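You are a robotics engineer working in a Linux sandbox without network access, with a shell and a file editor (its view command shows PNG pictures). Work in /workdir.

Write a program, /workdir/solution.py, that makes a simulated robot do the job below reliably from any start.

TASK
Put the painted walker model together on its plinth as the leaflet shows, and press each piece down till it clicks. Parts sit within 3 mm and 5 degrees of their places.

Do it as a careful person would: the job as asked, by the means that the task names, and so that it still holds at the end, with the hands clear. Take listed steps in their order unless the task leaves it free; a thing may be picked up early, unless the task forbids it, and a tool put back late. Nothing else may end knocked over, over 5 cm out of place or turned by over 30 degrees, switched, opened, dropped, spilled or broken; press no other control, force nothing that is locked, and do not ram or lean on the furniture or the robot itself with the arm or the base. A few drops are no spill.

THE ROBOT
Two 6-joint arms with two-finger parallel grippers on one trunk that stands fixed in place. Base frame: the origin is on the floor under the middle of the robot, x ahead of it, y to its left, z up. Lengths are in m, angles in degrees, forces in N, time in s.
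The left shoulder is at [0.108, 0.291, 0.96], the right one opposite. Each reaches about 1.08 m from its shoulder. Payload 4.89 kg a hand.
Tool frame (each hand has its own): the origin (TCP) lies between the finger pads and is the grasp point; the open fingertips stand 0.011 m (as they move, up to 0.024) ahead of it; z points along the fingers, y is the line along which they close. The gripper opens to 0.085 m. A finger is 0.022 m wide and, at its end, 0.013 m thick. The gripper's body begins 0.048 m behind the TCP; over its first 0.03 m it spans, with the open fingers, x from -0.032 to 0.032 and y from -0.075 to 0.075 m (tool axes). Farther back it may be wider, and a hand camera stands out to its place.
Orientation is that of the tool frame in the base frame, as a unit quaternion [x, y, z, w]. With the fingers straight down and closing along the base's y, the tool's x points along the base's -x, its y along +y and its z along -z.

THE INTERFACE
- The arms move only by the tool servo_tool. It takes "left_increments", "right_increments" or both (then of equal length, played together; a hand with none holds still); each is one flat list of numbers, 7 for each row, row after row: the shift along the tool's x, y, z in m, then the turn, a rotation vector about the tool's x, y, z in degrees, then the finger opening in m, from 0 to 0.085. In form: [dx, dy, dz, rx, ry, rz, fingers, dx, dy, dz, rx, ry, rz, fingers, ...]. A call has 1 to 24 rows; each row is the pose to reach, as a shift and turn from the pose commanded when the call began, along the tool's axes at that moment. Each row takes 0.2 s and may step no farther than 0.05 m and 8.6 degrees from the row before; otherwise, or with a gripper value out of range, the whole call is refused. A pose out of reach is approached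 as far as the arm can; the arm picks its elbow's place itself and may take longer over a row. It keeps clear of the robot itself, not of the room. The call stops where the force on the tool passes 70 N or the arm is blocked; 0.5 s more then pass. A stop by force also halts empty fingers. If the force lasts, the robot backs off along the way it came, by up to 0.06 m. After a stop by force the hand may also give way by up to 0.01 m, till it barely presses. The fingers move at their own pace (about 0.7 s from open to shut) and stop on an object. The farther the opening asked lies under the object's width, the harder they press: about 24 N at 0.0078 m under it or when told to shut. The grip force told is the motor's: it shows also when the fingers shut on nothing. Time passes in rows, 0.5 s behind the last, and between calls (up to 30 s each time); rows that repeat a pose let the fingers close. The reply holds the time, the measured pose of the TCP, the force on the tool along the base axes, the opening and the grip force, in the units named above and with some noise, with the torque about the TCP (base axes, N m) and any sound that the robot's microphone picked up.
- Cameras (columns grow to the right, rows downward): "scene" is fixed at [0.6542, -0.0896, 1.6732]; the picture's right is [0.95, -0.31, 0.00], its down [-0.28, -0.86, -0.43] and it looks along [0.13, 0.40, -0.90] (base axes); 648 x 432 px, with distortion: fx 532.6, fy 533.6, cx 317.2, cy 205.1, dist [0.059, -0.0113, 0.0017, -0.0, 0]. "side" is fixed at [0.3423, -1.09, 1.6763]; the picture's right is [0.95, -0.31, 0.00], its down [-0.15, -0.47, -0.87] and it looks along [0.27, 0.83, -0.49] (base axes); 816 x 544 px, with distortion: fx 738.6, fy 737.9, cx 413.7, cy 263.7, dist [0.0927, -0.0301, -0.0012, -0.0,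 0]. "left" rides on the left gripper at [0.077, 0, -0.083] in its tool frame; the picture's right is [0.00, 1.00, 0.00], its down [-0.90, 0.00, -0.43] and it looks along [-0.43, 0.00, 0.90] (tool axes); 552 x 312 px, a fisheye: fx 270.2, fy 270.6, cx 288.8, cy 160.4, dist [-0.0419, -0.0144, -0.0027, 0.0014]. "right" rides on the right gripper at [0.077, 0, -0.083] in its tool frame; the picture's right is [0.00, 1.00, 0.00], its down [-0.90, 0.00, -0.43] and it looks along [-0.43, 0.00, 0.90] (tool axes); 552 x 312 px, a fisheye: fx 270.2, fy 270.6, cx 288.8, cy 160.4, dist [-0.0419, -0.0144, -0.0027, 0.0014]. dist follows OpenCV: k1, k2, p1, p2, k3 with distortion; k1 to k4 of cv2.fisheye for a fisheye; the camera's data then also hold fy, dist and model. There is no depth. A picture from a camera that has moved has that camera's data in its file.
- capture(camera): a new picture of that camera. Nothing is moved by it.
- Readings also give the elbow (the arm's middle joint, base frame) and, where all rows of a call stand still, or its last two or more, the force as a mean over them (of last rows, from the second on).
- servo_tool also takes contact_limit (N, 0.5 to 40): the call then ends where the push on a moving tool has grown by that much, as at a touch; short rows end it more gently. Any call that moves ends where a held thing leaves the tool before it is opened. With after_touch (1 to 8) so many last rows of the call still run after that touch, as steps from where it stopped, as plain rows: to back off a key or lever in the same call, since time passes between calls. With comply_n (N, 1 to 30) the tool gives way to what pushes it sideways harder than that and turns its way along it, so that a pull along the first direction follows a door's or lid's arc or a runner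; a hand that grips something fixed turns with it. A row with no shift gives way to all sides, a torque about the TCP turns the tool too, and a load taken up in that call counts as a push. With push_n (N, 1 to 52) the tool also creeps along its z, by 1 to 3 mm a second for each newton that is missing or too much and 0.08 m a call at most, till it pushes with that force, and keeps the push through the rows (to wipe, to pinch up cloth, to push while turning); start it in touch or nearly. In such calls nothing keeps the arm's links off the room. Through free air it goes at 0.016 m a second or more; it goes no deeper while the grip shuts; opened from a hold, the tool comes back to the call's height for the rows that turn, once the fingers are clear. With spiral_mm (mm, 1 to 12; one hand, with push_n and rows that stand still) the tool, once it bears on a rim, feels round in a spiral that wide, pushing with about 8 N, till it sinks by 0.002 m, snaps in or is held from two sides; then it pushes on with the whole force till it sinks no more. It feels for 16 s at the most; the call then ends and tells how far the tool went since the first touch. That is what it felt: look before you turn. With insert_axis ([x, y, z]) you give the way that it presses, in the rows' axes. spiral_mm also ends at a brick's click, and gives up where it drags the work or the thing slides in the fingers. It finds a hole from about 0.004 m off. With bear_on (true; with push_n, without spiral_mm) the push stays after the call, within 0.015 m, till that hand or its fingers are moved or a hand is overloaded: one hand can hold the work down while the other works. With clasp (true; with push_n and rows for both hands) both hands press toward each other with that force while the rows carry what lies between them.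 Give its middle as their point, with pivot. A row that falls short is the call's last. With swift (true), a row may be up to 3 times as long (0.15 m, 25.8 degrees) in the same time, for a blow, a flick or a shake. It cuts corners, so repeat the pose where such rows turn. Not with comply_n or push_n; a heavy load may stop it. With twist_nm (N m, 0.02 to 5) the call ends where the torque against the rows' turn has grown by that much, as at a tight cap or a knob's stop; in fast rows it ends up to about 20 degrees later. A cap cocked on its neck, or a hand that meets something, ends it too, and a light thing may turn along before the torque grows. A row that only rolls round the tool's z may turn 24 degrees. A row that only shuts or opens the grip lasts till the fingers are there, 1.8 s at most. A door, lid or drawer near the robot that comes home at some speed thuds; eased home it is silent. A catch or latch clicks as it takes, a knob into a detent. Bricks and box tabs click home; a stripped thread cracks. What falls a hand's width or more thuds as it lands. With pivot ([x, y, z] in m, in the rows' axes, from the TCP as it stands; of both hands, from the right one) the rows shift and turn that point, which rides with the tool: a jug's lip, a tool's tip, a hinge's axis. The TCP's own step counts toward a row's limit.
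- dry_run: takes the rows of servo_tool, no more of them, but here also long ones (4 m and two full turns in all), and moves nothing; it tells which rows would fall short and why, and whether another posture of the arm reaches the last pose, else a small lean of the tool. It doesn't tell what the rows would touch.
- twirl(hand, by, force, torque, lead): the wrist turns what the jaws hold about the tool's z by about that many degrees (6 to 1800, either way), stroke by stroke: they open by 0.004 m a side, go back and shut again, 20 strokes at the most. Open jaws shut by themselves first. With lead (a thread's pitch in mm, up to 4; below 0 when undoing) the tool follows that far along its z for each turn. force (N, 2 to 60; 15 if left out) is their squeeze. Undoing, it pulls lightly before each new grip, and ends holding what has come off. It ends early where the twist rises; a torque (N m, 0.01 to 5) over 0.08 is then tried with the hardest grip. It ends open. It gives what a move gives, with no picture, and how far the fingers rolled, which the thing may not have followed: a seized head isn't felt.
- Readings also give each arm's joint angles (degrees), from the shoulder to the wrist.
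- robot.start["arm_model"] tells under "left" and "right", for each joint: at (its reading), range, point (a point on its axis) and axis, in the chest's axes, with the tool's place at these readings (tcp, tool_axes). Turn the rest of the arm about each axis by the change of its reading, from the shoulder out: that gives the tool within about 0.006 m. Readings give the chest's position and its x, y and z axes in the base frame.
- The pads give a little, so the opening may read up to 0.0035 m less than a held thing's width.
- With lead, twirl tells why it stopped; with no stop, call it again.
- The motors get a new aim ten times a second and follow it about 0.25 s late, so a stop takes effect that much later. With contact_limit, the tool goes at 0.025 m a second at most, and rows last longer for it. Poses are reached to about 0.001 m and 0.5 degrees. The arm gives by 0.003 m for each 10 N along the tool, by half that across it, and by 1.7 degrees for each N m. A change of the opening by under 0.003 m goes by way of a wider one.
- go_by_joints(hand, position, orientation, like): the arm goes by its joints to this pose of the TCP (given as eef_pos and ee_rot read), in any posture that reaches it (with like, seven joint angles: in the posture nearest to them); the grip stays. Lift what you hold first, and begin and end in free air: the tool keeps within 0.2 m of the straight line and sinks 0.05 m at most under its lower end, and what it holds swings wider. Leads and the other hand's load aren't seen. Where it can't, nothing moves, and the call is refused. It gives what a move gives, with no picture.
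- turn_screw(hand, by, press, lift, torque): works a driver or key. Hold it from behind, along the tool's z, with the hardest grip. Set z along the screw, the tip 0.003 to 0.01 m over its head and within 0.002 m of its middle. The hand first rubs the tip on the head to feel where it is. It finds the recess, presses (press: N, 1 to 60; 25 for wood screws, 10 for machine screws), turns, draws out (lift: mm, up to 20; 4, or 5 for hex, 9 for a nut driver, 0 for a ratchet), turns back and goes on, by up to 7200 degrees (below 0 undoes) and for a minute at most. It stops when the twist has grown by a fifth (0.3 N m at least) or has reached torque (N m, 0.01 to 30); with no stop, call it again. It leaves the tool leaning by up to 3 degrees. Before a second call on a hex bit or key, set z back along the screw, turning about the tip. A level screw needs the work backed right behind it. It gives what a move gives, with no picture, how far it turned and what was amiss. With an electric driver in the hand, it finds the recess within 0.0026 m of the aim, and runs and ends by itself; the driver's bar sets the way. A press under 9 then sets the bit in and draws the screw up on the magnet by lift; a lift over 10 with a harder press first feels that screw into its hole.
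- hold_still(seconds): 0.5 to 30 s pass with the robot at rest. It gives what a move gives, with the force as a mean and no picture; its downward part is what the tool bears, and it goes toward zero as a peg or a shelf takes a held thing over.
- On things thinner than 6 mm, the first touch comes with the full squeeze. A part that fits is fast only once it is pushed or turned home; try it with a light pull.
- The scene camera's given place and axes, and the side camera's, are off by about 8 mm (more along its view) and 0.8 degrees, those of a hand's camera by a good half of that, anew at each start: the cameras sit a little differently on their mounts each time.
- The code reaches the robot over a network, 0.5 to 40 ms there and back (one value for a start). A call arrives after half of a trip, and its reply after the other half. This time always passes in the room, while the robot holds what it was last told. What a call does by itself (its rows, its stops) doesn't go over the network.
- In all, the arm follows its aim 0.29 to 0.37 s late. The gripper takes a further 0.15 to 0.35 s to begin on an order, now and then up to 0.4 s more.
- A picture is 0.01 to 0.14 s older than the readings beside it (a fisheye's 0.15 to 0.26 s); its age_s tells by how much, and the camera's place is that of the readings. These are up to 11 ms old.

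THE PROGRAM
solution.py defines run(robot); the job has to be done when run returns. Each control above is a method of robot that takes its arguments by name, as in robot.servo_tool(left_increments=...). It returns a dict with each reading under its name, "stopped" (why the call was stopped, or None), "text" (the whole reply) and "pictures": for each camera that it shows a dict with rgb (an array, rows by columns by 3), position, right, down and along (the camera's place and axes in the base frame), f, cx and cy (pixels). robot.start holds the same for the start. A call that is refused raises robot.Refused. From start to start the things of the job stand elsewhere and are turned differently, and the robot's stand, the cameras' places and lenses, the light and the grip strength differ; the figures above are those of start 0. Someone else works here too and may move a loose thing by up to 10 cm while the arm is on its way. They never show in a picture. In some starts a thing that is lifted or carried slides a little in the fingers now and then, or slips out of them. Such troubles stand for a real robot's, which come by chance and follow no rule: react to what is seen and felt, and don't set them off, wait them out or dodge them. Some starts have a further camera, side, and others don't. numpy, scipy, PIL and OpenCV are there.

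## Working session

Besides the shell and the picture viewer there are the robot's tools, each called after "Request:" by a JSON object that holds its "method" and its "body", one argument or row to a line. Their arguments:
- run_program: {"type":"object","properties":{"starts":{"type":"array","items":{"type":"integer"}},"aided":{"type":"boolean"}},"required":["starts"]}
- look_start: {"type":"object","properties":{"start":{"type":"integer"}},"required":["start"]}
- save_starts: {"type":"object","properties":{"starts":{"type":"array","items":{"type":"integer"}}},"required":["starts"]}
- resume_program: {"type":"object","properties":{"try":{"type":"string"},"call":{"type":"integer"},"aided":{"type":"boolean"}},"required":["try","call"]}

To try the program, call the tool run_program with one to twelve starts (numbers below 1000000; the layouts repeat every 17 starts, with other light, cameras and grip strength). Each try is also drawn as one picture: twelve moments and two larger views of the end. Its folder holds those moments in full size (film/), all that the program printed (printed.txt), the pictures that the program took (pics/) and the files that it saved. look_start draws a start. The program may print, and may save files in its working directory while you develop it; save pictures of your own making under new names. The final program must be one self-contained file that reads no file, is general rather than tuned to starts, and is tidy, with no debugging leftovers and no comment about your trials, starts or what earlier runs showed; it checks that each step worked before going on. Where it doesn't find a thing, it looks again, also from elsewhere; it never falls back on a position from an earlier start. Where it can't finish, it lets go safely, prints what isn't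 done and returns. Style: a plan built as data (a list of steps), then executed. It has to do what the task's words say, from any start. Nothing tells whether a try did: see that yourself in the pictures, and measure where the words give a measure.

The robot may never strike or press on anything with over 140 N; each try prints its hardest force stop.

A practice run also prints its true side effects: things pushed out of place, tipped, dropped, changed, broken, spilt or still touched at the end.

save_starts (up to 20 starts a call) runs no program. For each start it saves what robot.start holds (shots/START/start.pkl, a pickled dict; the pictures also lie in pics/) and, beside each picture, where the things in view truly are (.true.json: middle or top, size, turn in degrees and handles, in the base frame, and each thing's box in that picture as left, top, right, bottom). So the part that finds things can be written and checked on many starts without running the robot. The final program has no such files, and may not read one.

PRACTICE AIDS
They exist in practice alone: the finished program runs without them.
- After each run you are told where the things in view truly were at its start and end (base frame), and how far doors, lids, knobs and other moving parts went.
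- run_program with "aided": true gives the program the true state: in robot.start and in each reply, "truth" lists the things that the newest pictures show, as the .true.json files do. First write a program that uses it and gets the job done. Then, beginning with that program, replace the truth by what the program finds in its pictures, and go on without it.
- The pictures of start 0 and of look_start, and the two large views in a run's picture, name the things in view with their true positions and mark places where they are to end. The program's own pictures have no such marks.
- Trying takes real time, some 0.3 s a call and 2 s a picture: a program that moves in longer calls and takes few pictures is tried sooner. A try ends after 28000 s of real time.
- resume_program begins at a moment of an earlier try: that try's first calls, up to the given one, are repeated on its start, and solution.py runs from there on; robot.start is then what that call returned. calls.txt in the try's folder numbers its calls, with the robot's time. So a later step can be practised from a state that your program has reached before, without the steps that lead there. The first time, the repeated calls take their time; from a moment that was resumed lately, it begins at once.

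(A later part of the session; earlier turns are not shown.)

```bash
cd /workdir; cat src/10_math.py src/20_shape.py src/30_parts.py src/35_kit.py src/40_hand.py; cat dev/build.py
```

```text
"""Put the walker model together on its plinth.

The parts are known by their shapes and paints. One hand's camera is trued on the plinth, and
then finds them on the table. Each is taken in the leaflet's order, aimed by that camera, pressed
down till it clicks, and looked at. A part that has moved, slipped or fallen is looked for again.
The plan, a list of steps, stands at the end of this file.
"""

import contextlib
import itertools
from collections import Counter
from dataclasses import dataclass
from functools import cache, cached_property

import cv2
import numpy as np
from scipy.optimize import least_squares
from scipy.spatial import ConvexHull, cKDTree
from scipy.spatial.distance import cdist
from scipy.spatial.transform import Rotation

X, Y, Z = np.eye(3)
inv = np.linalg.inv
norm = np.linalg.norm


# --------------------------------------------------------------------------------------
# Poses: 4 x 4 matrices, lengths in mm, angles in degrees
# --------------------------------------------------------------------------------------

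def unit(v):
    return v / (norm(v, axis=-1, keepdims=True) + 1e-12)


def pose(position=(0, 0, 0), rotation=np.eye(3)):
    T = np.eye(4)
    T[:3, :3], T[:3, 3] = rotation, position
    return T


def turn(rotvec):
    return pose(rotation=cv2.Rodrigues(np.radians(np.asarray(rotvec, float)))[0])


def twist(six):
    """The pose given by a shift and a rotation vector."""
    return pose(six[:3]) @ turn(six[3:6])


def untwist(T):
    return np.r_[T[:3, 3], Rotation.from_matrix(T[:3, :3]).as_rotvec(degrees=True)]


def apply(T, points):
    return np.asarray(points) @ T[:3, :3].T + T[:3, 3]


def bearing(v):
    return np.degrees(np.arctan2(v[1], v[0]))


def angle(a, b):
    return np.degrees(np.arccos(np.clip(unit(a) @ unit(b), -1, 1)))


def lattice(*axes):
    return np.stack(np.meshgrid(*axes, indexing="ij"), -1).astype(float)


# --------------------------------------------------------------------------------------
# Solids: a paint and a stack of rings of corners, convex as a whole
# --------------------------------------------------------------------------------------

def prism(paint, z0, z1, *corners):
    return paint, np.array([[(x, y, z) for x, y in corners] for z in (z0, z1)], float)


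def box(paint, x0, x1, y0, y1, z0, z1):
    return prism(paint, z0, z1, (x0, y0), (x1, y0), (x1, y1), (x0, y1))


def block(paint, x, y, half_x, half_y, z0, z1):
    return box(paint, x - half_x, x + half_x, y - half_y, y + half_y, z0, z1)


def lathe(paint, x, y, *profile, sides=16):
    """A round solid about an upright axis; the profile lists (height, radius)."""
    a = np.arange(sides) * 2 * np.pi / sides
    ring = np.c_[np.cos(a), np.sin(a), 0 * a] * 2 / (1 + np.cos(np.pi / sides))
    return paint, np.array([ring * r + (x, y, z) for z, r in profile])


def rod(paint, start, end, radius, end_radius=None, sides=12):
    way = np.subtract(end, start)
    w = unit(way)
    u = unit(np.cross(w, Z if abs(w[2]) < 0.9 else X))
    rings = lathe(paint, 0, 0, (0, radius), (norm(way), end_radius or radius), sides=sides)[1]
    return paint, rings @ [u, np.cross(w, u), w] + start


def tab(x, y, z, half_x, half_y):
    """A square stud with a chamfered top."""
    foot = block("stud", x, y, half_x, half_y, z, z + STUD - 2.5)[1]
    top = block("stud", x, y, half_x - 1.2, half_y - 1.2, z, z + STUD)[1][1:]
    return "stud", np.concatenate([foot, top])


def pin(x, y, z, radius):
    """A round stud with a chamfered top."""
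    return lathe("stud", x, y, (z, radius), (z + STUD - 2.5, radius), (z + STUD, radius - 1), sides=10)


def moved(T, solid):
    return solid[0], apply(T, solid[1])


class Shape:
    """A rigid body made of convex solids, with its faces and points along its edges."""

    def __init__(self, solids):
        self.solids = solids
        normals, offsets, paints, edges, self.faces = [], [], [], [], []
        for paint, rings in solids:
            levels, sides, _ = rings.shape
            ahead = np.roll(rings, -1, 1)
            walls = np.cross(ahead[1:] - rings[:-1], rings[1:] - ahead[:-1]).reshape(-1, 3)
            caps = np.cross(rings[[0, -1]], ahead[[0, -1]]).sum(1)
            on_face = np.r_[rings[[0, -1], 0], rings[:-1].reshape(-1, 3)]
            n = unit(np.r_[caps, walls])
            n *= np.sign(((on_face - rings.mean((0, 1))) * n).sum(1))[:, None]
            first = len(normals)
            face = first + np.r_[np.zeros(sides), 2 + np.arange(len(walls)), np.ones(sides)]
            face = face.astype(int).reshape(levels + 1, sides)
            for level, i in itertools.product(range(levels), range(sides)):
                edges.append((rings[level, i], ahead[level, i], face[level, i], face[level + 1, i]))
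                if level < levels - 1:
                    edges.append((rings[level, i], rings[level + 1, i], face[level + 1, i - 1], face[level + 1, i]))
            self.faces.append(slice(first, first + len(n)))
            normals += list(n)
            offsets += list((n * on_face).sum(1))
            paints += [paint] * len(n)
        self.normals, self.offsets, self.paints = np.array(normals), np.array(offsets), np.array(paints + [""])
        self.corners = np.concatenate([rings.reshape(-1, 3) for _, rings in solids])
        self.middle = (self.corners.min(0) + self.corners.max(0)) / 2
        self.radius = norm(self.corners - self.middle, axis=1).max()

        start, end, left, right = map(np.array, zip(*edges))
        length = norm(end - start, axis=1)
        count = np.maximum(1, np.round(length / 2)).astype(int)
        edge = np.repeat(np.arange(len(count)), count)
        share = np.concatenate([(np.arange(c) + 0.5) / c for c in count])
        self.edge_points = start[edge] + (end - start)[edge] * share[:, None]
        self.edge_ways = unit(end - start)[edge]
        self.edge_lengths = (length / count)[edge]
        self.edge_normals = self.normals[left[edge]], self.normals[right[edge]]

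    def cast(self, origin, ways):
        """Distance to, and number of, the first face that each ray meets (inf and -1 for none)."""
        slope = (self.normals @ ways.T).astype(np.float32)
        slope[slope == 0] = 1e-9
        far = (self.offsets - self.normals @ origin).astype(np.float32)[:, None] / slope
        entry, leave = np.where(slope < 0, far, -np.inf), np.where(slope > 0, far, np.inf)
        distance, face = np.full(len(ways), np.inf), np.full(len(ways), -1)
        for own in self.faces:
            enter = entry[own].max(0)
            hit = np.flatnonzero((enter > 0) & (enter < np.minimum(leave[own].min(0), distance)))
            distance[hit], face[hit] = enter[hit], own.start + entry[own, hit].argmax(0)
        return distance, face

    def clearance(self, points):
        """How far each point lies outside the shape (at the least); below 0 inside it."""
        beyond = self.normals @ points.T - self.offsets[:, None]
        return np.min([beyond[own].max(0) for own in self.faces], 0)

    def outline(self, eye):
        """The edges that show from a place: points, their directions, and weights."""
        rays = self.edge_points - eye
        left, right = self.edge_normals
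        front_left, front_right = (left * rays).sum(1) < 0, (right * rays).sum(1) < 0
        i = np.flatnonzero((front_left != front_right) | (front_left & ((left * right).sum(1) < 0.6)))
        i = i[self.cast(eye, unit(rays[i]))[0] > norm(rays[i], axis=1) - 0.4]
        across = np.cross(unit(rays[i]), self.edge_ways[i])
        a, b = np.split(self.cast(eye, unit(np.r_[rays[i] + 0.6 * unit(across), rays[i] - 0.6 * unit(across)]))[1], 2)
        one_paint = self.paints[a] == self.paints[b]
        shows = ~one_paint | ((a >= 0) & ((self.normals[a] * self.normals[b]).sum(1) < 0.6))
        weights = norm(across, axis=1) * self.edge_lengths[i] * np.where(one_paint, 0.2, 0.5)
        return self.edge_points[i][shows], self.edge_ways[i][shows], weights[shows]

    def skin(self, eye, pitch):
        """Points spread over what shows from a place, with their face numbers."""
        w = unit(self.middle - eye)
        u = unit(np.cross(w, X if abs(w[0]) < 0.7 else Y))
        span = np.arange(-self.radius, self.radius, pitch)
        ways = unit(self.middle - eye + lattice(span, span).reshape(-1, 2) @ [u, np.cross(w, u)])
        distance, face = self.cast(eye, ways)
        return eye + ways[face >= 0] * distance[face >= 0, None], face[face >= 0]

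    @cached_property
    def centroid(self):
        spans = (np.arange(low + 0.5, high, 1.5) for low, high in zip(self.corners.min(0), self.corners.max(0)))
        points = lattice(*spans).reshape(-1, 3)
        return points[self.clearance(points) < 0].mean(0)

    @cached_property
    def cloud(self):
        """Points about 3 mm apart all over the surface."""
        eyes = self.middle + 2000 * unit(lattice(*[(-1, 1)] * 3).reshape(-1, 3))
        points = np.concatenate([self.edge_points] + [self.skin(eye, 3)[0] for eye in eyes])
        points = points[self.clearance(points) > -0.5]
        return points[np.unique(np.round(points / 3), axis=0, return_index=True)[1]]


# --------------------------------------------------------------------------------------
# The kit. Each part stands on z = 0 and faces -y.
# --------------------------------------------------------------------------------------

STUD = 7.5
SAND = 21.2


def plinth():
    return [block("brown", 0, 0, 74.4, 59.4, 0, 16.7), block("sand", 0, 0, 69.3, 54.4, 16.7, SAND),
            tab(-20, 0, SAND, 3.5, 7), tab(20, 0, SAND, 7, 3.5),
            lathe("blue", 58.9, -42.6, (SAND, 9.9), (45, 9.9)),
            moved(pose((-54.8, -40, 0)) @ turn(13.4 * Z), block("clay", 0, 0, 10.2, 10.2, SAND, 40.2))]


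def leg(paint):
    return [box(paint, -11.6, 11.6, -20.5, 13.8, 0, 10), block(paint, 0, 0, 8.1, 8.8, 10, 38.2),
            box(paint, -7.2, 7.2, -12.4, -9.3, 33, 47.7), block("iron", 0, 0, 6.7, 6.7, 38.2, 57.1),
            rod("steel", (-9.3, 0, 40.4), (9.3, 0, 40.4), 6.7), rod("iron", (-9, 0, 13.2), (9, 0, 13.2), 5.5),
            tab(0, 0, 57.1, 3.9, 3.9),
            *[box("iron", x - 2.5, x + 2.5, -24.6, -20.5, 0.4, 5) for x in (-8, 0, 8)],
            *[rod("steel", (x, 10, 10), (x, 8.2, 33), 1.3, sides=6) for x in (-4.5, 4.5)]]


def hip():
    return [block("iron", 0, 0, 29.5, 10.7, 0, 13), lathe("steel", 0, 0, (13, 10.5), (17.5, 10.5)),
            block("cream", 0, 0, 7.7, 12.4, 0.5, 12), rod("brass", (-31.2, 0, 6.5), (31.2, 0, 6.5), 5.3),
            tab(0, 0, 17.3, 6.9, 4.4)]


def torso():
    return [block("green", 0, 0, 22.3, 16.5, 0, 37), tab(0, 0, 37.2, 7.9, 3.9),
            box("iron", -12.9, 12.9, -39.8, -16.5, 0.5, 5), tab(0, -29.7, 5.2, 5.9, 3.4),
            box("iron", -19.2, 19.2, 16.5, 39, 0.5, 5), tab(0, 29, 5.2, 9.8, 2.8),
            box("iron", -40.5, -22.3, -8.6, 8.6, 14, 21.5), tab(-32.8, 0, 21.3, 3, 5.4),
            box("iron", 22.3, 40.5, -8.6, 8.6, 14, 21.5), tab(32.8, 0, 21.3, 4.4, 3.4),
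            box("red", -16.9, -13, -16.9, -16.5, 3.8, 35.7), box("yellow", 13, 16.9, -16.9, -16.5, 3.8, 35.7)]


def arm(side):
    x = 8.4 * side
    solids = [block("green", -1.05 * side, 0, 17.2, 9.7, 40.1, 50.9), pin(0.45 * side, 0, 50.9, 3.3),
              block("iron", x, 0, 5.5, 6.5, 14.8, 40.1), box("green", x - 9, x + 9, -31.7, 10.5, 0, 14.8),
              rod("steel", (x, -24.7, 14.8), (x, -7.6, 40.1), 1.2, sides=6),
              rod("brass", (x + 9 * side, 2, 7.7), (x + 10.7 * side, 2, 7.7), 5.3)]
    if side < 0:
        return solids + [rod("steel", (x, -31.7, 7.7), (x, -55.7, 7.7), 7.2, 0.3)]
    jaw = [[(3.2, -31.7), (8.7, -31.7), (10.8, -43.6), (6.2, -43.6)],
           [(6.2, -43.6), (10.8, -43.6), (3.8, -53), (2.8, -53)]]
    return solids + [prism("steel", 3.9, 11.2, *[(x + k * a, b) for a, b in piece]) for piece in jaw for k in (-1, 1)]


def cockpit():
    return [block("cream", 0, 0, 11.7, 11.6, 0, 22.2), box("cyan", -8.6, 8.6, -11.8, -11.6, 11.8, 18.5),
            lathe("orange", 0, -2.7, (22.2, 4.9), (28.2, 4.7), (30.9, 3), (32.2, 1), sides=12)]


def engine():
    return [block("black", 0, 0, 20.5, 10, 0, 25), block("grille", 0, 0, 15.9, 10.4, 3, 20.4),
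            pin(-12, 0, 25, 2.8), pin(12, 0, 25, 2.8)]


def pipe():
    return [lathe("copper", 0, 0, (0, 6.4), (22, 6.4)), lathe("copper", 0, 0, (22, 7.3), (23.5, 5.4)),
            lathe("copper", 0, 0, (23.5, 5.4), (35, 5.4)), lathe("copper", 0, 0, (35, 5.4), (37.4, 6.6)),
            lathe("soot", 0, 0, (37.4, 4.4), (37.5, 4.4))]


def dome(paint):
    return [lathe(paint, 0, 0, (0, 13.8), (7.5, 13.2), (12, 10.9), (14.7, 6.5), (16, 3), sides=20)]


def pod():
    return [block("white", 0, 0, 16.5, 10.5, 0, 14.9), pin(0, 0, 15.1, 2.8),
            *[rod("pink", (x, -12.7, 7.9), (x, 12.7, 7.9), 2.7, sides=8) for x in (-9.9, 0, 9.9)]]


def dish():
    return [lathe("iron", 0, 0, (0, 6.4), (11.1, 6.4)), lathe("steel", 0, 0, (11.1, 4), (19.4, 14), sides=20),
            lathe("brass", 0, 0, (19.4, 0.7), (24.6, 1.5), sides=6)]


@dataclass(frozen=True)
class Grip:
    """Where the pads go on a standing part: about the upright through (x, y), down to the
    height `low`, closing along `bearing` (0 for x, 90 for y) till they are `width` apart."""
    bearing: float
    width: float
    low: float
    x: float = 0
    y: float = 0


@dataclass(frozen=True, eq=False)
class Rest:
    """One way in which a shape can lie on a table at z = 0."""
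    pose: np.ndarray


UPRIGHT = Rest(np.eye(4))


@dataclass(frozen=True, eq=False)
class Kind:
    """A sort of part. It looks the same again after a turn by `period`; 0 if it is round."""
    name: str
    shape: Shape
    period: float
    grips: tuple = ()

    @cached_property
    def twins(self):
        return [turn(yaw * Z) for yaw in np.arange(0, 360, self.period or 15)]

    @cached_property
    def falls(self):
        """The ways in which the part can lie when it has fallen over: on those faces of its
        hull that bring its weight lower than any face near them does, but not on a slender end."""
        faces = ConvexHull(self.shape.corners).equations
        downs, heights = faces[:, :3], -faces @ np.r_[self.shape.centroid, 1]
        taken, rests = [-Z], []
        for i in np.argsort(heights):
            deepest = heights[i] < heights[downs @ downs[i] > 0.94].min() + 0.01
            steady = (faces @ np.r_[self.shape.centroid + heights[i] * downs[i], 1]).max() < 0.01
            alike = (angle(apply(twin, downs[i]), down) <= 20 for twin in self.twins for down in taken)
            if deepest and steady and heights[i] < 2.9 * heights.min() and not any(alike):
                taken.append(downs[i])
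                down = downs[i] if self.period else np.array([norm(downs[i, :2]), 0, downs[i, 2]])
                T = turn(angle(down, -Z) * unit(np.cross(down + 1e-9 * X, -Z)))
                lying = apply(T, self.shape.corners)
                rests.append(Rest(pose(-np.r_[apply(T, self.shape.middle)[:2], lying[:, 2].min()]) @ T))
        return rests


LEG_GRIPS = Grip(0, 18, 27), Grip(90, 20, 20, y=-3)
ARM_GRIPS = Grip(90, 19.8, 36), Grip(0, 34.4, 40)
DOME_GRIPS = Grip(90, 27.5, 1.2),

PLINTH = Kind("plinth", Shape(plinth()), 360)
RED_LEG = Kind("red leg", Shape(leg("red")), 360, LEG_GRIPS)
YELLOW_LEG = Kind("yellow leg", Shape(leg("yellow")), 360, LEG_GRIPS)
HIP = Kind("hip block", Shape(hip()), 180, (Grip(90, 22, 2), Grip(0, 60, 2)))
TORSO = Kind("torso", Shape(torso()), 360, (Grip(90, 33.9, 15), Grip(0, 45, 30)))
ENGINE = Kind("engine", Shape(engine()), 180, (Grip(0, 42, 5, y=3), Grip(90, 21, 3)))
COCKPIT = Kind("cockpit", Shape(cockpit()), 360, (Grip(0, 25, 4, y=-2), Grip(90, 25, 3)))
PIPE = Kind("exhaust pipe", Shape(pipe()), 0, (Grip(90, 13.6, 12),))
DRILL_ARM = Kind("drill arm", Shape(arm(-1)), 360, ARM_GRIPS)
CLAW_ARM = Kind("claw arm", Shape(arm(1)), 360, ARM_GRIPS)
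RED_DOME = Kind("red dome", Shape(dome("red")), 0, DOME_GRIPS)
YELLOW_DOME = Kind("yellow dome", Shape(dome("yellow")), 0, DOME_GRIPS)
POD = Kind("signal pod", Shape(pod()), 180, (Grip(0, 33.9, 4), Grip(90, 22, 2)))
DISH = Kind("radar dish", Shape(dish()), 0, (Grip(90, 27.8, 6),))

# The leaflet: each part in its turn, with its place on the plinth.
LEAFLET = [
    (RED_LEG, (-20, 0, 22.2)), (YELLOW_LEG, (20, 0, 22.2)),
    (HIP, (0, 0, 80.4)),
    (TORSO, (0, 0, 98.5)),
    (ENGINE, (0, 29, 104.5)), (COCKPIT, (0, -30, 104.5)),
    (PIPE, (-12, 29, 130.3)), (PIPE, (12, 29, 130.3)),
    (DRILL_ARM, (-43.5, 0, 80.5)), (CLAW_ARM, (43.5, 0, 80.5)),
    (RED_DOME, (-44, 0, 132.5)), (YELLOW_DOME, (44, 0, 132.5)),
    (POD, (0, 0, 136.6)), (DISH, (0, 0, 152.6)),
]


# --------------------------------------------------------------------------------------
# The gripper, in its tool frame
# --------------------------------------------------------------------------------------

def fingertip(opening):
    """How far the fingertips stand ahead of the TCP; they swing forward as they close."""
    return np.sqrt(57.15 ** 2 - (opening / 2 - 5.5) ** 2) - 32.9


@cache
def gripper(opening):
    inner, tip = opening / 2, fingertip(opening)
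    link = prism("", -19.5, 19.5, (-88, 6), (-88, 19), (tip - 41, inner + 14), (tip - 41, inner - 1))
    finger = [box("", -11, 11, inner, inner + 7.5, tip - 37.5, tip),
              box("", -11, 11, inner + 7.5, inner + 13.5, tip - 40, tip - 6),
              box("", -14, 14, inner + 5, inner + 31, tip - 58, tip - 41),
              box("", -14, 14, 54, 78, -98, -36),
              ("", link[1][..., ::-1])]
    return Shape(finger + [moved(turn(180 * Z), solid) for solid in finger] + [block("", 0, 0, 20, 42, -100, -49)])


@cache
def whole_hand(opening):
    """All that can touch things: the gripper, the sloping backs of its fingers, camera, plug and wrist."""
    inner, tip = opening / 2, fingertip(opening)
    outline = prism("", -13, 13, (tip - 6, inner + 7), (tip - 6, inner + 13), (tip - 28, inner + 33),
                    (tip - 58, inner + 33), (tip - 58, inner + 7))
    back = "", outline[1][..., ::-1]
    return Shape(gripper(opening).solids + [
        back, moved(turn(180 * Z), back), box("", 30, 100, -22, 22, -122, -83), box("", -56, -30, -22, 22, -127, -85),
        lathe("", 0, 0, (-190, 46), (-98, 46), sides=8), lathe("", 0, 0, (-300, 62), (-180, 62), sides=8)])
import glob, re, sys
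src = ''.join(open(f).read() for f in sorted(glob.glob('/workdir/src/[0-9]*.py')))
if 'final' in sys.argv:
    src = re.sub(r'(?m)^ *#@.*\n', '', src)
else:
    src = re.sub(r'(?m)^( *)#@ ', r'\1', src) + open('/workdir/dev/rec_tail.py').read()
    for extra in sys.argv[1:]: src += open(extra).read()
compile(src, 'solution.py', 'exec')
open('/workdir/solution.py', 'w').write(src)
print(src.count('\n'), 'lines')
```

```bash
cd /workdir; cat src/50_view.py src/60_find.py
```

```text
# --------------------------------------------------------------------------------------
# Pictures
# --------------------------------------------------------------------------------------

def camera_pose(picture):
    axes = Rotation.from_matrix(np.column_stack([picture[k] for k in ("right", "down", "along")]))
    return pose(1000 * np.asarray(picture["position"]), axes.as_matrix())


class View:
    """A picture and its camera. `hand` is the (shape, pose) of the fingers that show in it."""

    def __init__(self, picture, told=None, hand=None, balance=1):
        self.rgb, self.hand, self.balance = picture["rgb"], hand, balance
        self.focal = np.array([picture["f"], picture["fy"]])
        self.centre = np.array([picture["cx"], picture["cy"]])
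        self.dist = np.asarray(picture["dist"], float)
        self.fisheye = picture["model"] == "fisheye"
        self.told = camera_pose(picture) if told is None else told
        self.remount(np.zeros(6))

    def remount(self, mount):
        """Correct the camera's told place by a shift and turn in its own axes."""
        self.pose = self.told @ twist(mount)
        self.eye = self.pose[:3, 3]

    def bend(self, t):
        k, t2 = self.dist, t * t
        return 1 + t2 * (k[0] + t2 * (k[1] + t2 * (k[2] + t2 * k[3])))

    def project(self, points):
        q = (points - self.eye) @ self.pose[:3, :3]
        if self.fisheye:
            r = np.hypot(q[..., 0], q[..., 1]) + 1e-9
            t = np.minimum(np.arctan2(r, q[..., 2]), 1.5)
            xy = q[..., :2] * (t * self.bend(t) / r)[..., None]
        else:
            k = self.dist
            a, b = np.moveaxis(np.clip(q[..., :2] / np.maximum(q[..., 2:], 1e-6), -1, 1), -1, 0)
            r2 = a * a + b * b
            g = 1 + r2 * (k[0] + r2 * (k[1] + r2 * k[4])) + 2 * (k[2] * b + k[3] * a)
            xy = np.stack([a * g + k[3] * r2, b * g + k[2] * r2], -1)
        return xy * self.focal + self.centre

    def on_level(self, pixels, z):
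        """Where the rays through these pixels of a fisheye meet a level plane."""
        xy = (pixels - self.centre) / self.focal
        t = r = norm(xy, axis=-1, keepdims=True) + 1e-9
        for _ in range(8):
            t = r / self.bend(t)
        rays = np.concatenate([xy * np.sin(t) / r, np.cos(t)], -1) @ self.pose[:3, :3].T
        return self.eye + rays * (z - self.eye[2]) / rays[..., 2:]

    @cached_property
    def smooth(self):
        return cv2.GaussianBlur(self.rgb.astype(np.float32), (0, 0), 0.6)

    def colours(self, pixels):
        return read(self.smooth, pixels) * np.float32(self.balance)

    @cached_property
    def streaks(self):
        return streaks(self.smooth, 0.02)

    @cached_property
    def busy(self):
        """1 where the picture is crowded with edges, as on things and not on the bare table."""
        light = cv2.GaussianBlur(np.log(self.smooth + 20), (0, 0), 0.8)
        slope = norm(np.dstack([cv2.Sobel(light, -1, *order, scale=1 / 8) for order in ((1, 0), (0, 1))]), axis=2)
        disc = cv2.getStructuringElement(cv2.MORPH_ELLIPSE, (15, 15))
        return cv2.morphologyEx((slope > 0.035).astype(np.uint8), cv2.MORPH_CLOSE, disc)

    @cached_property
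    def frame(self):
        """1 where the lens gives a picture."""
        mask = np.zeros(self.rgb.shape[:2], np.uint8)
        mask[3:-3, 3:-3] = 1
        if self.fisheye:
            rows, columns = np.indices(mask.shape)
            mask[np.hypot(columns - mask.shape[1] / 2, rows - mask.shape[0] / 2) > 0.47 * mask.shape[1]] = 0
        return mask

    @cached_property
    def free(self):
        """1 where the picture shows the room, and not the camera's own hand."""
        mask = self.frame.copy()
        if self.hand:
            shape, T = self.hand
            for _, rings in shape.solids:
                corners = apply(T, rings.reshape(-1, 3))
                pixels = self.project((corners[:, None] + corners).reshape(-1, 3) / 2)
                cv2.fillConvexPoly(mask, cv2.convexHull(np.round(pixels).astype(np.int32)), 0)
        return cv2.erode(mask, np.ones((9, 9), np.uint8))

    def shows(self, points, others=()):
        """Which points lie in the picture, hidden neither by the hand nor by other (shape, pose)."""
        shown = read(self.frame, self.project(points)[None], cv2.INTER_NEAREST)[0] > 0
        rays = points - self.eye
        depth, ways = norm(rays, axis=1), unit(rays)
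        for shape, T in [*others, *filter(None, [self.hand])]:
            near = shown & (norm(np.cross(ways, apply(T, shape.middle) - self.eye), axis=1) < shape.radius)
            if near.any():
                shown[near] = shape.cast(apply(inv(T), self.eye), ways[near] @ T[:3, :3])[0] > depth[near] - 1
        return shown


def read(image, pixels, interpolation=cv2.INTER_LINEAR):
    return cv2.remap(image, pixels.astype(np.float32), None, interpolation)


def white_balance(views, site):
    """The gains that give the plinth's sand its own colour and brightness."""
    sand = apply(site, lattice(np.arange(-35, 36, 2), np.arange(18, 45, 2), [SAND])[:, :, 0])
    seen = np.concatenate([read(view.rgb, view.project(sand)).reshape(-1, 3) for view in views])
    return np.divide((183, 153, 110), np.maximum(np.median(seen, 0), 20))


def calibrate(views, site):
    """Find how a hand's camera really sits on its mount: so that all its pictures show the grains
    of the plinth's sand in the same places. Gives its shift and turn, and the sand's rise."""
    pitch, half = 0.5, 14
    grid = lattice(np.arange(-95, 95, pitch), np.arange(-85, 85, pitch), [SAND])[:, :, 0]
    spots = [(round((x + 95) / pitch), round((y + 85) / pitch))
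             for x in range(-54, 55, 12) for y in range(-42, 43, 12)
             if not (abs(x) > 40 and y < -20) and not (abs(x) < 36 and abs(y) < 14)]
    ground = apply(site, grid)
    guess = np.zeros(7)
    for reach in (30, 6, 2):
        grains = []
        for view in views:
            view.remount(guess)
            grey = read(view.smooth, view.project(ground + guess[6] * Z), cv2.INTER_CUBIC).mean(2)
            grains.append(cv2.GaussianBlur(grey, (0, 0), 1) - cv2.GaussianBlur(grey, (0, 0), 4))
        matches = []
        for (i, first), (j, second) in itertools.combinations(enumerate(views), 2):
            pairs = []
            for a, b in spots:
                wide = half + reach
                fit = cv2.matchTemplate(grains[j][a - wide:a + wide + 1, b - wide:b + wide + 1],
                                        grains[i][a - half:a + half + 1, b - half:b + half + 1], cv2.TM_CCOEFF_NORMED)
                _, best, _, (c, r) = cv2.minMaxLoc(fit)
                if best > 0.6 and 0 < min(c, r) and max(c, r) < 2 * reach:
                    shift = r + summit(*fit[r - 1:r + 2, c]) - reach, c + summit(*fit[r, c - 1:c + 2]) - reach, 0
                    pairs.append(apply(site, grid[a, b] + pitch * np.array([(0, 0, 0), shift])) + guess[6] * Z)
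            if pairs:
                here, there = np.array(pairs).transpose(1, 0, 2)
                matches.append((first, first.project(here), second, second.project(there)))
        if sum(len(match[1]) for match in matches) < 40:
            return None

        def misfit(six_and_level):
            for view in views:
                view.remount(six_and_level)
            z = ground[0, 0, 2] + six_and_level[6]
            gaps = [(one.on_level(p, z) - other.on_level(q, z))[:, :2].ravel() for one, p, other, q in matches]
            return np.r_[np.concatenate(gaps), six_and_level * (0.05, 0.05, 0.05, 0.4, 0.4, 0.4, 0.05)]

        guess = least_squares(misfit, guess, loss="cauchy", f_scale=1 if reach > 6 else 0.25).x
    for view in views:
        view.remount(guess)
    return guess


def summit(before, peak, after):
    """Where a parabola through three samples peaks, counted from the middle one."""
    return 0.5 * (before - after) / np.minimum(before - 2 * peak + after, -1e-9)


def trace(view, points, ways, reach):
    """Look for an edge within `reach` pixels across each model edge. Gives the change of the
    pixel distance per mm that the point moves, that distance, and the edge's contrast."""
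    pixels = view.project(points)
    per_mm = np.stack([view.project(points + 0.01 * axis) - pixels for axis in (X, Y, Z)], 1) / 0.01
    along = unit(np.einsum("ij,ijk->ik", ways, per_mm))
    across = along[:, ::-1] * (-1, 1)
    steps = np.arange(-reach - 1, reach + 1.01, 0.5)
    line = pixels[:, None] + steps[:, None] * across[:, None]
    profile = sum(read(view.smooth, line + k * along[:, None], cv2.INTER_CUBIC) for k in (-1, 0, 1)) / 3
    slope = norm(profile[:, 2:] - profile[:, :-2], axis=2)
    inner, steps = slope[:, 1:-1], steps[2:-2]
    peaks = (inner >= slope[:, 2:]) & (inner > slope[:, :-2])
    appeal = peaks * np.sqrt(inner) * np.exp(-0.5 * (steps / (0.6 * reach)) ** 2)
    best, each = appeal.argmax(1), np.arange(len(points))
    found = peaks[each, best]
    offset = steps[best] + 0.5 * summit(*(slope[each, best + k] for k in range(3)))
    return np.einsum("ijk,ik->ij", per_mm, across), np.where(found, offset, 0), found * inner[each, best]


def edges_in(view, shape, T, others):
    points, ways, weights = shape.outline(apply(inv(T), view.eye))
    points = apply(T, points)
    shown = view.shows(points, others) if len(points) else []
    return points[shown], ways[shown] @ T[:3, :3].T, weights[shown]


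def around(pitch, rings=1):
    """Shifts on a square grid, as starts for `align`."""
    steps = pitch * np.arange(-rings, rings + 1)
    return lattice(steps, steps, *[[0]] * 4).reshape(-1, 6)


def align(shape, T, views, others, doubt, pivot=None, starts=around(0, 0)):
    """Move a shape from the pose T till its edges lie on those in the pictures. `doubt` tells how
    far it may be off in each shift and turn, in the axes of `pivot` (level, if not given); the
    search begins at each of `starts`, and the best fit is taken."""
    pivot = pose(apply(T, shape.middle)) if pivot is None else pivot
    edges = [(view, *edges_in(view, shape, T, others)) for view in views]
    edges = [edge for edge in edges if len(edge[1])]
    stiffness, fits = 1 / np.square(doubt), [(-np.inf, np.zeros(6))]
    for change in np.array(starts if edges else [], float):
        for reach in (4, 3, 2.5, 2, 2):
            move, terms = pivot @ twist(change) @ inv(pivot), []
            for view, points, ways, weights in edges:
                points = apply(move, points)
                gain, offsets, contrast = trace(view, points, ways @ move[:3, :3].T, reach)
                gain, lever = gain @ pivot[:3, :3], apply(inv(pivot), points) - change[:3]
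                rows = np.c_[gain, np.radians(np.cross(lever, gain))]
                terms.append((rows, offsets, weights * np.minimum(contrast / 20, 1)))
            rows, offsets, weights = map(np.concatenate, zip(*terms))
            step = np.zeros(6)
            for slack in (0.5, 0.35, 0.25, 0.25):
                trust = weights / (1 + ((offsets - rows @ step) / (slack * reach)) ** 2)
                step = np.linalg.solve(rows.T @ (rows * trust[:, None]) + np.diag(stiffness),
                                       rows.T @ (trust * offsets) - stiffness * change)
            change += step
        fits.append((trust.sum() - stiffness @ change ** 2, change))
    return pivot @ twist(max(fits, key=lambda fit: fit[0])[1]) @ inv(pivot) @ T


# --------------------------------------------------------------------------------------
# Finding things
# --------------------------------------------------------------------------------------

# Each paint: redness and its spread, yellowness and its spread, brightness when facing up.
PAINTS = {
    "sand": (18, 6, 35, 7, 140), "brown": (14, 9, 16, 11, 95), "clay": (37, 8, 45, 8, 105),
    "blue": (-19, 10, -42, 16, 145), "red": (88, 22, 53, 14, 105), "yellow": (20, 12, 76, 17, 185),
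    "green": (-19, 7, 25, 8, 112), "cream": (8, 6, 22, 8, 195), "orange": (52, 16, 75, 16, 160),
    "cyan": (-16, 12, -5, 14, 145), "black": (2, 6, 2, 7, 76), "grille": (20, 10, 52, 20, 130),
    "iron": (-1, 6, 2, 7, 95), "steel": (2, 6, 5, 7, 140), "stud": (1, 6, 4, 7, 195),
    "copper": (42, 13, 46, 14, 135), "white": (0, 5, 1, 7, 245), "brass": (19, 10, 55, 18, 125),
    "soot": (35, 25, 35, 25, 48), "pink": (42, 22, 27, 14, 125),
}


def tones(rgb):
    """Redness, yellowness and log brightness."""
    r, g, b = np.moveaxis(rgb, -1, 0)
    light = (r + g + b) / 3
    return 100 * (r - g) / (light + 20), 100 * ((r + g) / 2 - b) / (light + 20), np.log(light + 1)


def likeness(tone, paint, facing_up):
    """From 0 to 1: how much these tones look like the paint, on a top (1) or on a side (0)."""
    red, red_spread, yellow, yellow_spread, light = PAINTS[paint]
    shade = np.abs(tone[2] - np.log(light * (0.55 + 0.45 * facing_up), dtype=np.float32))
    return np.exp(-0.5 * (((tone[0] - red) / red_spread) ** 2 + ((tone[1] - yellow) / yellow_spread) ** 2
                          + (np.maximum(shade - 0.15, 0) / 0.3) ** 2))


def streaks(image, faint):
    """Cosine and sine of twice the direction in which the image changes; near 0 where the change
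    is faint beside the brightness."""
    dx, dy = (cv2.Sobel(np.log(image + 20), -1, *order, scale=1 / 8) for order in ((1, 0), (0, 1)))
    xx, yy, xy = (cv2.transform(product, np.ones((1, 3))) for product in (dx * dx, dy * dy, dx * dy))
    return np.dstack([xx - yy, 2 * xy]) / (xx + yy + faint ** 2)[..., None]


def rate(shape, T, views, others, chance=0.01):
    """From 0 to 1: how well the pictures show this shape's edges and paints at the pose T. It falls
    steeply where no greater share of the edges is met than `chance` may give."""
    edges, colours = np.zeros(2), {}
    for view in views:
        points, ways, weights = edges_in(view, shape, T, others)
        if not len(points):
            continue
        sharpness = (200 / norm(apply(T, shape.middle) - view.eye)) ** 2
        pixels = view.project(points)
        u, v = unit(view.project(points + 0.1 * ways) - pixels).T
        response = (read(view.streaks, pixels[None])[0] * np.c_[v * v - u * u, -2 * u * v]).sum(1)
        edges += sharpness * np.array([weights @ response, weights.sum()])

        points, faces = shape.skin(apply(inv(T), view.eye), max(2, shape.radius / 16))
        shown = view.shows(apply(T, points), others)
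        if shown.any():
            tone = np.array(tones(view.colours(view.project(apply(T, points[shown]))[None])[0]))
            paints, up = shape.paints[faces[shown]], np.clip(shape.normals[faces[shown]] @ T[2, :3], 0, 1)
            for paint in set(paints):
                own = paints == paint
                sums = np.array([likeness(tone[:, own], paint, up[own]).sum(), own.sum()])
                colours[paint] = colours.get(paint, 0) + sharpness * sums
    if not colours:
        return 0.0
    matched, area = np.array(list(colours.values())).T
    colour = np.exp(np.average(np.log(0.05 + 0.95 * matched / area), weights=np.sqrt(area)))
    met = max(edges[0] / edges[1], 0)
    return float(np.sqrt(met * colour) * min(met / chance, 1) ** 2)


class Overview:
    """Pictures merged on level slices over a stretch of the table, to search it densely."""

    def __init__(self, views, site, half_size, pitch=2.0):
        self.views, self.axes, self.pitch, self.slices = views, pose(rotation=site[:3, :3]), pitch, {}
        self.grid = apply(site, lattice(*(np.arange(-half, half, pitch) for half in half_size), [0])[:, :, 0])

    def slice(self, level):
        """For the slice at this height: the merged streaks, and the cells, shares and tones of
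        the samples that the views give of it. Near and steep views count the most."""
        if level not in self.slices:
            images, weights = [], []
            for view in self.views:
                pixels, rays = view.project(self.grid + level * Z), view.eye - self.grid - level * Z
                quality = rays[..., 2] / np.einsum("...i,...i", rays, rays)
                weights.append(read(view.free, pixels, cv2.INTER_NEAREST) * quality * quality * quality)
                images.append(view.colours(pixels))
            shares = (np.array(weights) / (sum(weights) + 1e-15)).astype(np.float32)
            merged = sum(share[..., None] * streaks(image, 0.035) for share, image in zip(shares, images))
            counts = shares > 0.08
            cells = (np.flatnonzero(counts) % shares[0].size).astype(np.int32)
            self.slices[level] = merged, cells, shares[counts], tones(np.array(images)[counts])
        return self.slices[level]

    def paint(self, level, paint, facing_up):
        merged, cells, shares, tone = self.slice(level)
        sums = np.bincount(cells, shares * likeness(tone, paint, facing_up), merged.size // 2)
        return sums.astype(np.float32).reshape(merged.shape[:2])

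    def guesses(self, shape, rest, turns, count):
        """The likeliest poses of a shape that lies as `rest` says, turned by up to `turns` degrees."""
        (spots, paints, ups), (marks, ways) = template(shape, rest)
        rim = int(2 * shape.radius / self.pitch)

        def padded(image):
            return cv2.copyMakeBorder(image, rim, rim, rim, rim, cv2.BORDER_CONSTANT)

        def shifted(image, point):
            a, b = rim + np.round(point[:2] / self.pitch).astype(int)
            return image[a:a + self.grid.shape[0], b:b + self.grid.shape[1]]

        keys = [(4 * round(spot[2] / 4), paint, up) for spot, paint, up in zip(spots, paints, ups)]
        amounts = Counter(paints.tolist())
        paint_maps = {key: padded(self.paint(*key)) for key in set(keys)}
        levels = [4 * round(mark[2] / 4) for mark in marks]
        edge_maps = {level: cv2.split(padded(self.slice(level)[0])) for level in set(levels)}
        yaws = np.arange(0, max(turns, 1), min(15, 150 * self.pitch / shape.radius))
        scores = []
        for yaw in yaws:
            R = turn(yaw * Z)
            matched = dict.fromkeys(amounts, 0)
            for key, spot in zip(keys, apply(R, spots)):
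                matched[key[1]] += shifted(paint_maps[key], spot)
            logs = (np.log(0.05 + matched[paint] / amount) * amount for paint, amount in amounts.items())
            colour = np.exp(sum(logs) / len(spots))
            edge = sum(shifted(edge_maps[level][0], mark) * float(u * u - v * v)
                       - shifted(edge_maps[level][1], mark) * float(2 * u * v)
                       for level, mark, (u, v, _) in zip(levels, apply(R, marks), apply(R, ways)))
            scores.append(colour * np.maximum(edge, 0) / len(marks))
        scores, found = np.array(scores), []
        while len(found) < count and scores.max() > 0:
            k, a, b = np.unravel_index(scores.argmax(), scores.shape)
            found.append((scores[k, a, b], pose(self.grid[a, b]) @ self.axes @ turn(yaws[k] * Z) @ rest.pose))
            gap = np.abs(yaws - yaws[k])
            scores[np.minimum(gap, turns - gap) < 35, max(a - 6, 0):a + 7, max(b - 6, 0):b + 7] = 0
        return found


@cache
def template(shape, rest):
    """Some points on a lying shape's paints and on its edges, as they show from above."""
    lying = Shape([moved(rest.pose, solid) for solid in shape.solids])
    eyes = lying.middle + 400 * np.array([Z] + [apply(turn(a * Z), (0.5, 0, 0.87)) for a in range(15, 360, 60)])
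    spots, faces = map(np.concatenate, zip(*(lying.skin(eye, lying.radius / 14) for eye in eyes)))
    _, paint, amount = np.unique(lying.paints[faces], return_inverse=True, return_counts=True)
    order = np.argsort(paint, kind="stable")
    i = order[spread(amount[paint[order]] ** -0.3, 48)]
    marks, ways, weights = lying.outline(lying.middle + 2000 * Z)
    j = spread(weights, 48)
    return ((spots[i], lying.paints[faces[i]], (lying.normals[faces[i], 2] > 0.7).astype(int)),
            (marks[j], unit(ways[j] * (1, 1, 0))))


def spread(weights, count):
    """So many indices, evenly spread by weight."""
    return np.searchsorted(np.cumsum(weights), (np.arange(count) + 0.5) / count * weights.sum())


ON_TABLE = 4, 4, 0.01, 0.01, 0.01, 8
ASKEW = 4, 4, 2, 6, 6, 8


@dataclass(eq=False)
class Sighting:
    """A pose at which the pictures may show a part, how far that may be off, how well they do and
    how many. It counts for less if the `earlier` views, taken while the part was elsewhere, show it too."""
    kind: Kind
    pose: np.ndarray
    doubt: tuple = ON_TABLE
    earlier: tuple = ()
    rating: float = 0
    witnesses: int = 0

    @property
    def middle(self):
        return apply(self.pose, self.kind.shape.middle)

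    def agrees(self, T, shift, degrees):
        """Whether the part at the pose T would be within so many mm and degrees of this one."""
        between = inv(T) @ self.pose
        spin = bearing(between[:3, 0]) + self.kind.period / 2
        spin = spin % self.kind.period - self.kind.period / 2 if self.kind.period else 0
        return norm(between[:3, 3]) < shift and max(angle(between[:3, 2], Z), abs(spin)) < degrees

    def overlaps(self, shape, T):
        if norm(self.middle - apply(T, shape.middle)) > self.kind.shape.radius + shape.radius:
            return False
        return np.mean(shape.clearance(apply(inv(T) @ self.pose, self.kind.shape.cloud[::5])) < 0) > 0.03

    def nearest(self, views, others):
        return sorted((view for view in views if view.shows(self.middle[None], others)[0]),
                      key=lambda view: norm(view.eye - self.middle))[:4]

    def examine(self, views, others, starts=around(0, 0)):
        """Refine the pose and the rating with the nearest views."""
        shape, views = self.kind.shape, self.nearest(views, others)
        self.pose = align(shape, self.pose, views, others, self.doubt, starts=starts)
        self.rating = rate(shape, self.pose, views, others, 0.01 if self.kind is PLINTH else 0.46)
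        self.witnesses = len(views)
        #@ self.raw = self.rating, rate(shape, self.pose, self.nearest(self.earlier, []), [])
        if rate(shape, self.pose, self.nearest(self.earlier, []), []) > 0.5 * self.rating:
            self.rating *= 0.6
        return self

    def tilted(self, rotvec):
        """The same, turned about its middle."""
        T = pose(self.middle) @ turn(rotvec) @ pose(-self.middle) @ self.pose
        return Sighting(self.kind, T, ASKEW, self.earlier)


def leaflet_in(views, plinth):
    """The foot of the leaflet, as a pose with its x along it: the long line behind the plinth
    beyond which the table turns to bright paper."""
    lines = [plinth @ turn(yaw * Z) @ pose(y * Y) for yaw in np.arange(-30, 30, 1.5) for y in range(179, 450, 3)]
    marks = lattice((4, -4), np.arange(-150, 151, 15), [0])[:, :, 0, (1, 0, 2)].reshape(-1, 3)
    points, rises = np.array([apply(T, marks) for T in lines]), []
    for view in views:
        pixels = view.project(points)
        blue = np.log(read(view.smooth, pixels)[..., 2] + 20)
        blue[read(view.free, pixels, cv2.INTER_NEAREST) == 0] = np.nan
        rises.append(np.subtract(*np.split(blue, 2, axis=1)))
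    rises = np.hstack(rises)
    return lines[np.argmax(np.nansum(np.clip(rises, -0.15, 0.15), 1) / (np.isfinite(rises).sum(1) + 20))]


def clutter_in(views, site, half_size):
    """Points above the table that every view shows as busy: things that are not of the kit."""
    grid = apply(site, lattice(*(np.arange(-half, half, 4) for half in half_size), np.arange(12, 105, 10)))
    seen = busy = 0
    for view in views:
        pixels = view.project(grid.reshape(len(grid), -1, 3))
        free = read(view.free, pixels, cv2.INTER_NEAREST)
        seen, busy = seen + free, busy + free * read(view.busy, pixels, cv2.INTER_NEAREST)
    return grid[np.cumprod(((seen > 1) & (busy == seen)).reshape(grid.shape[:3]), 2) > 0]
```

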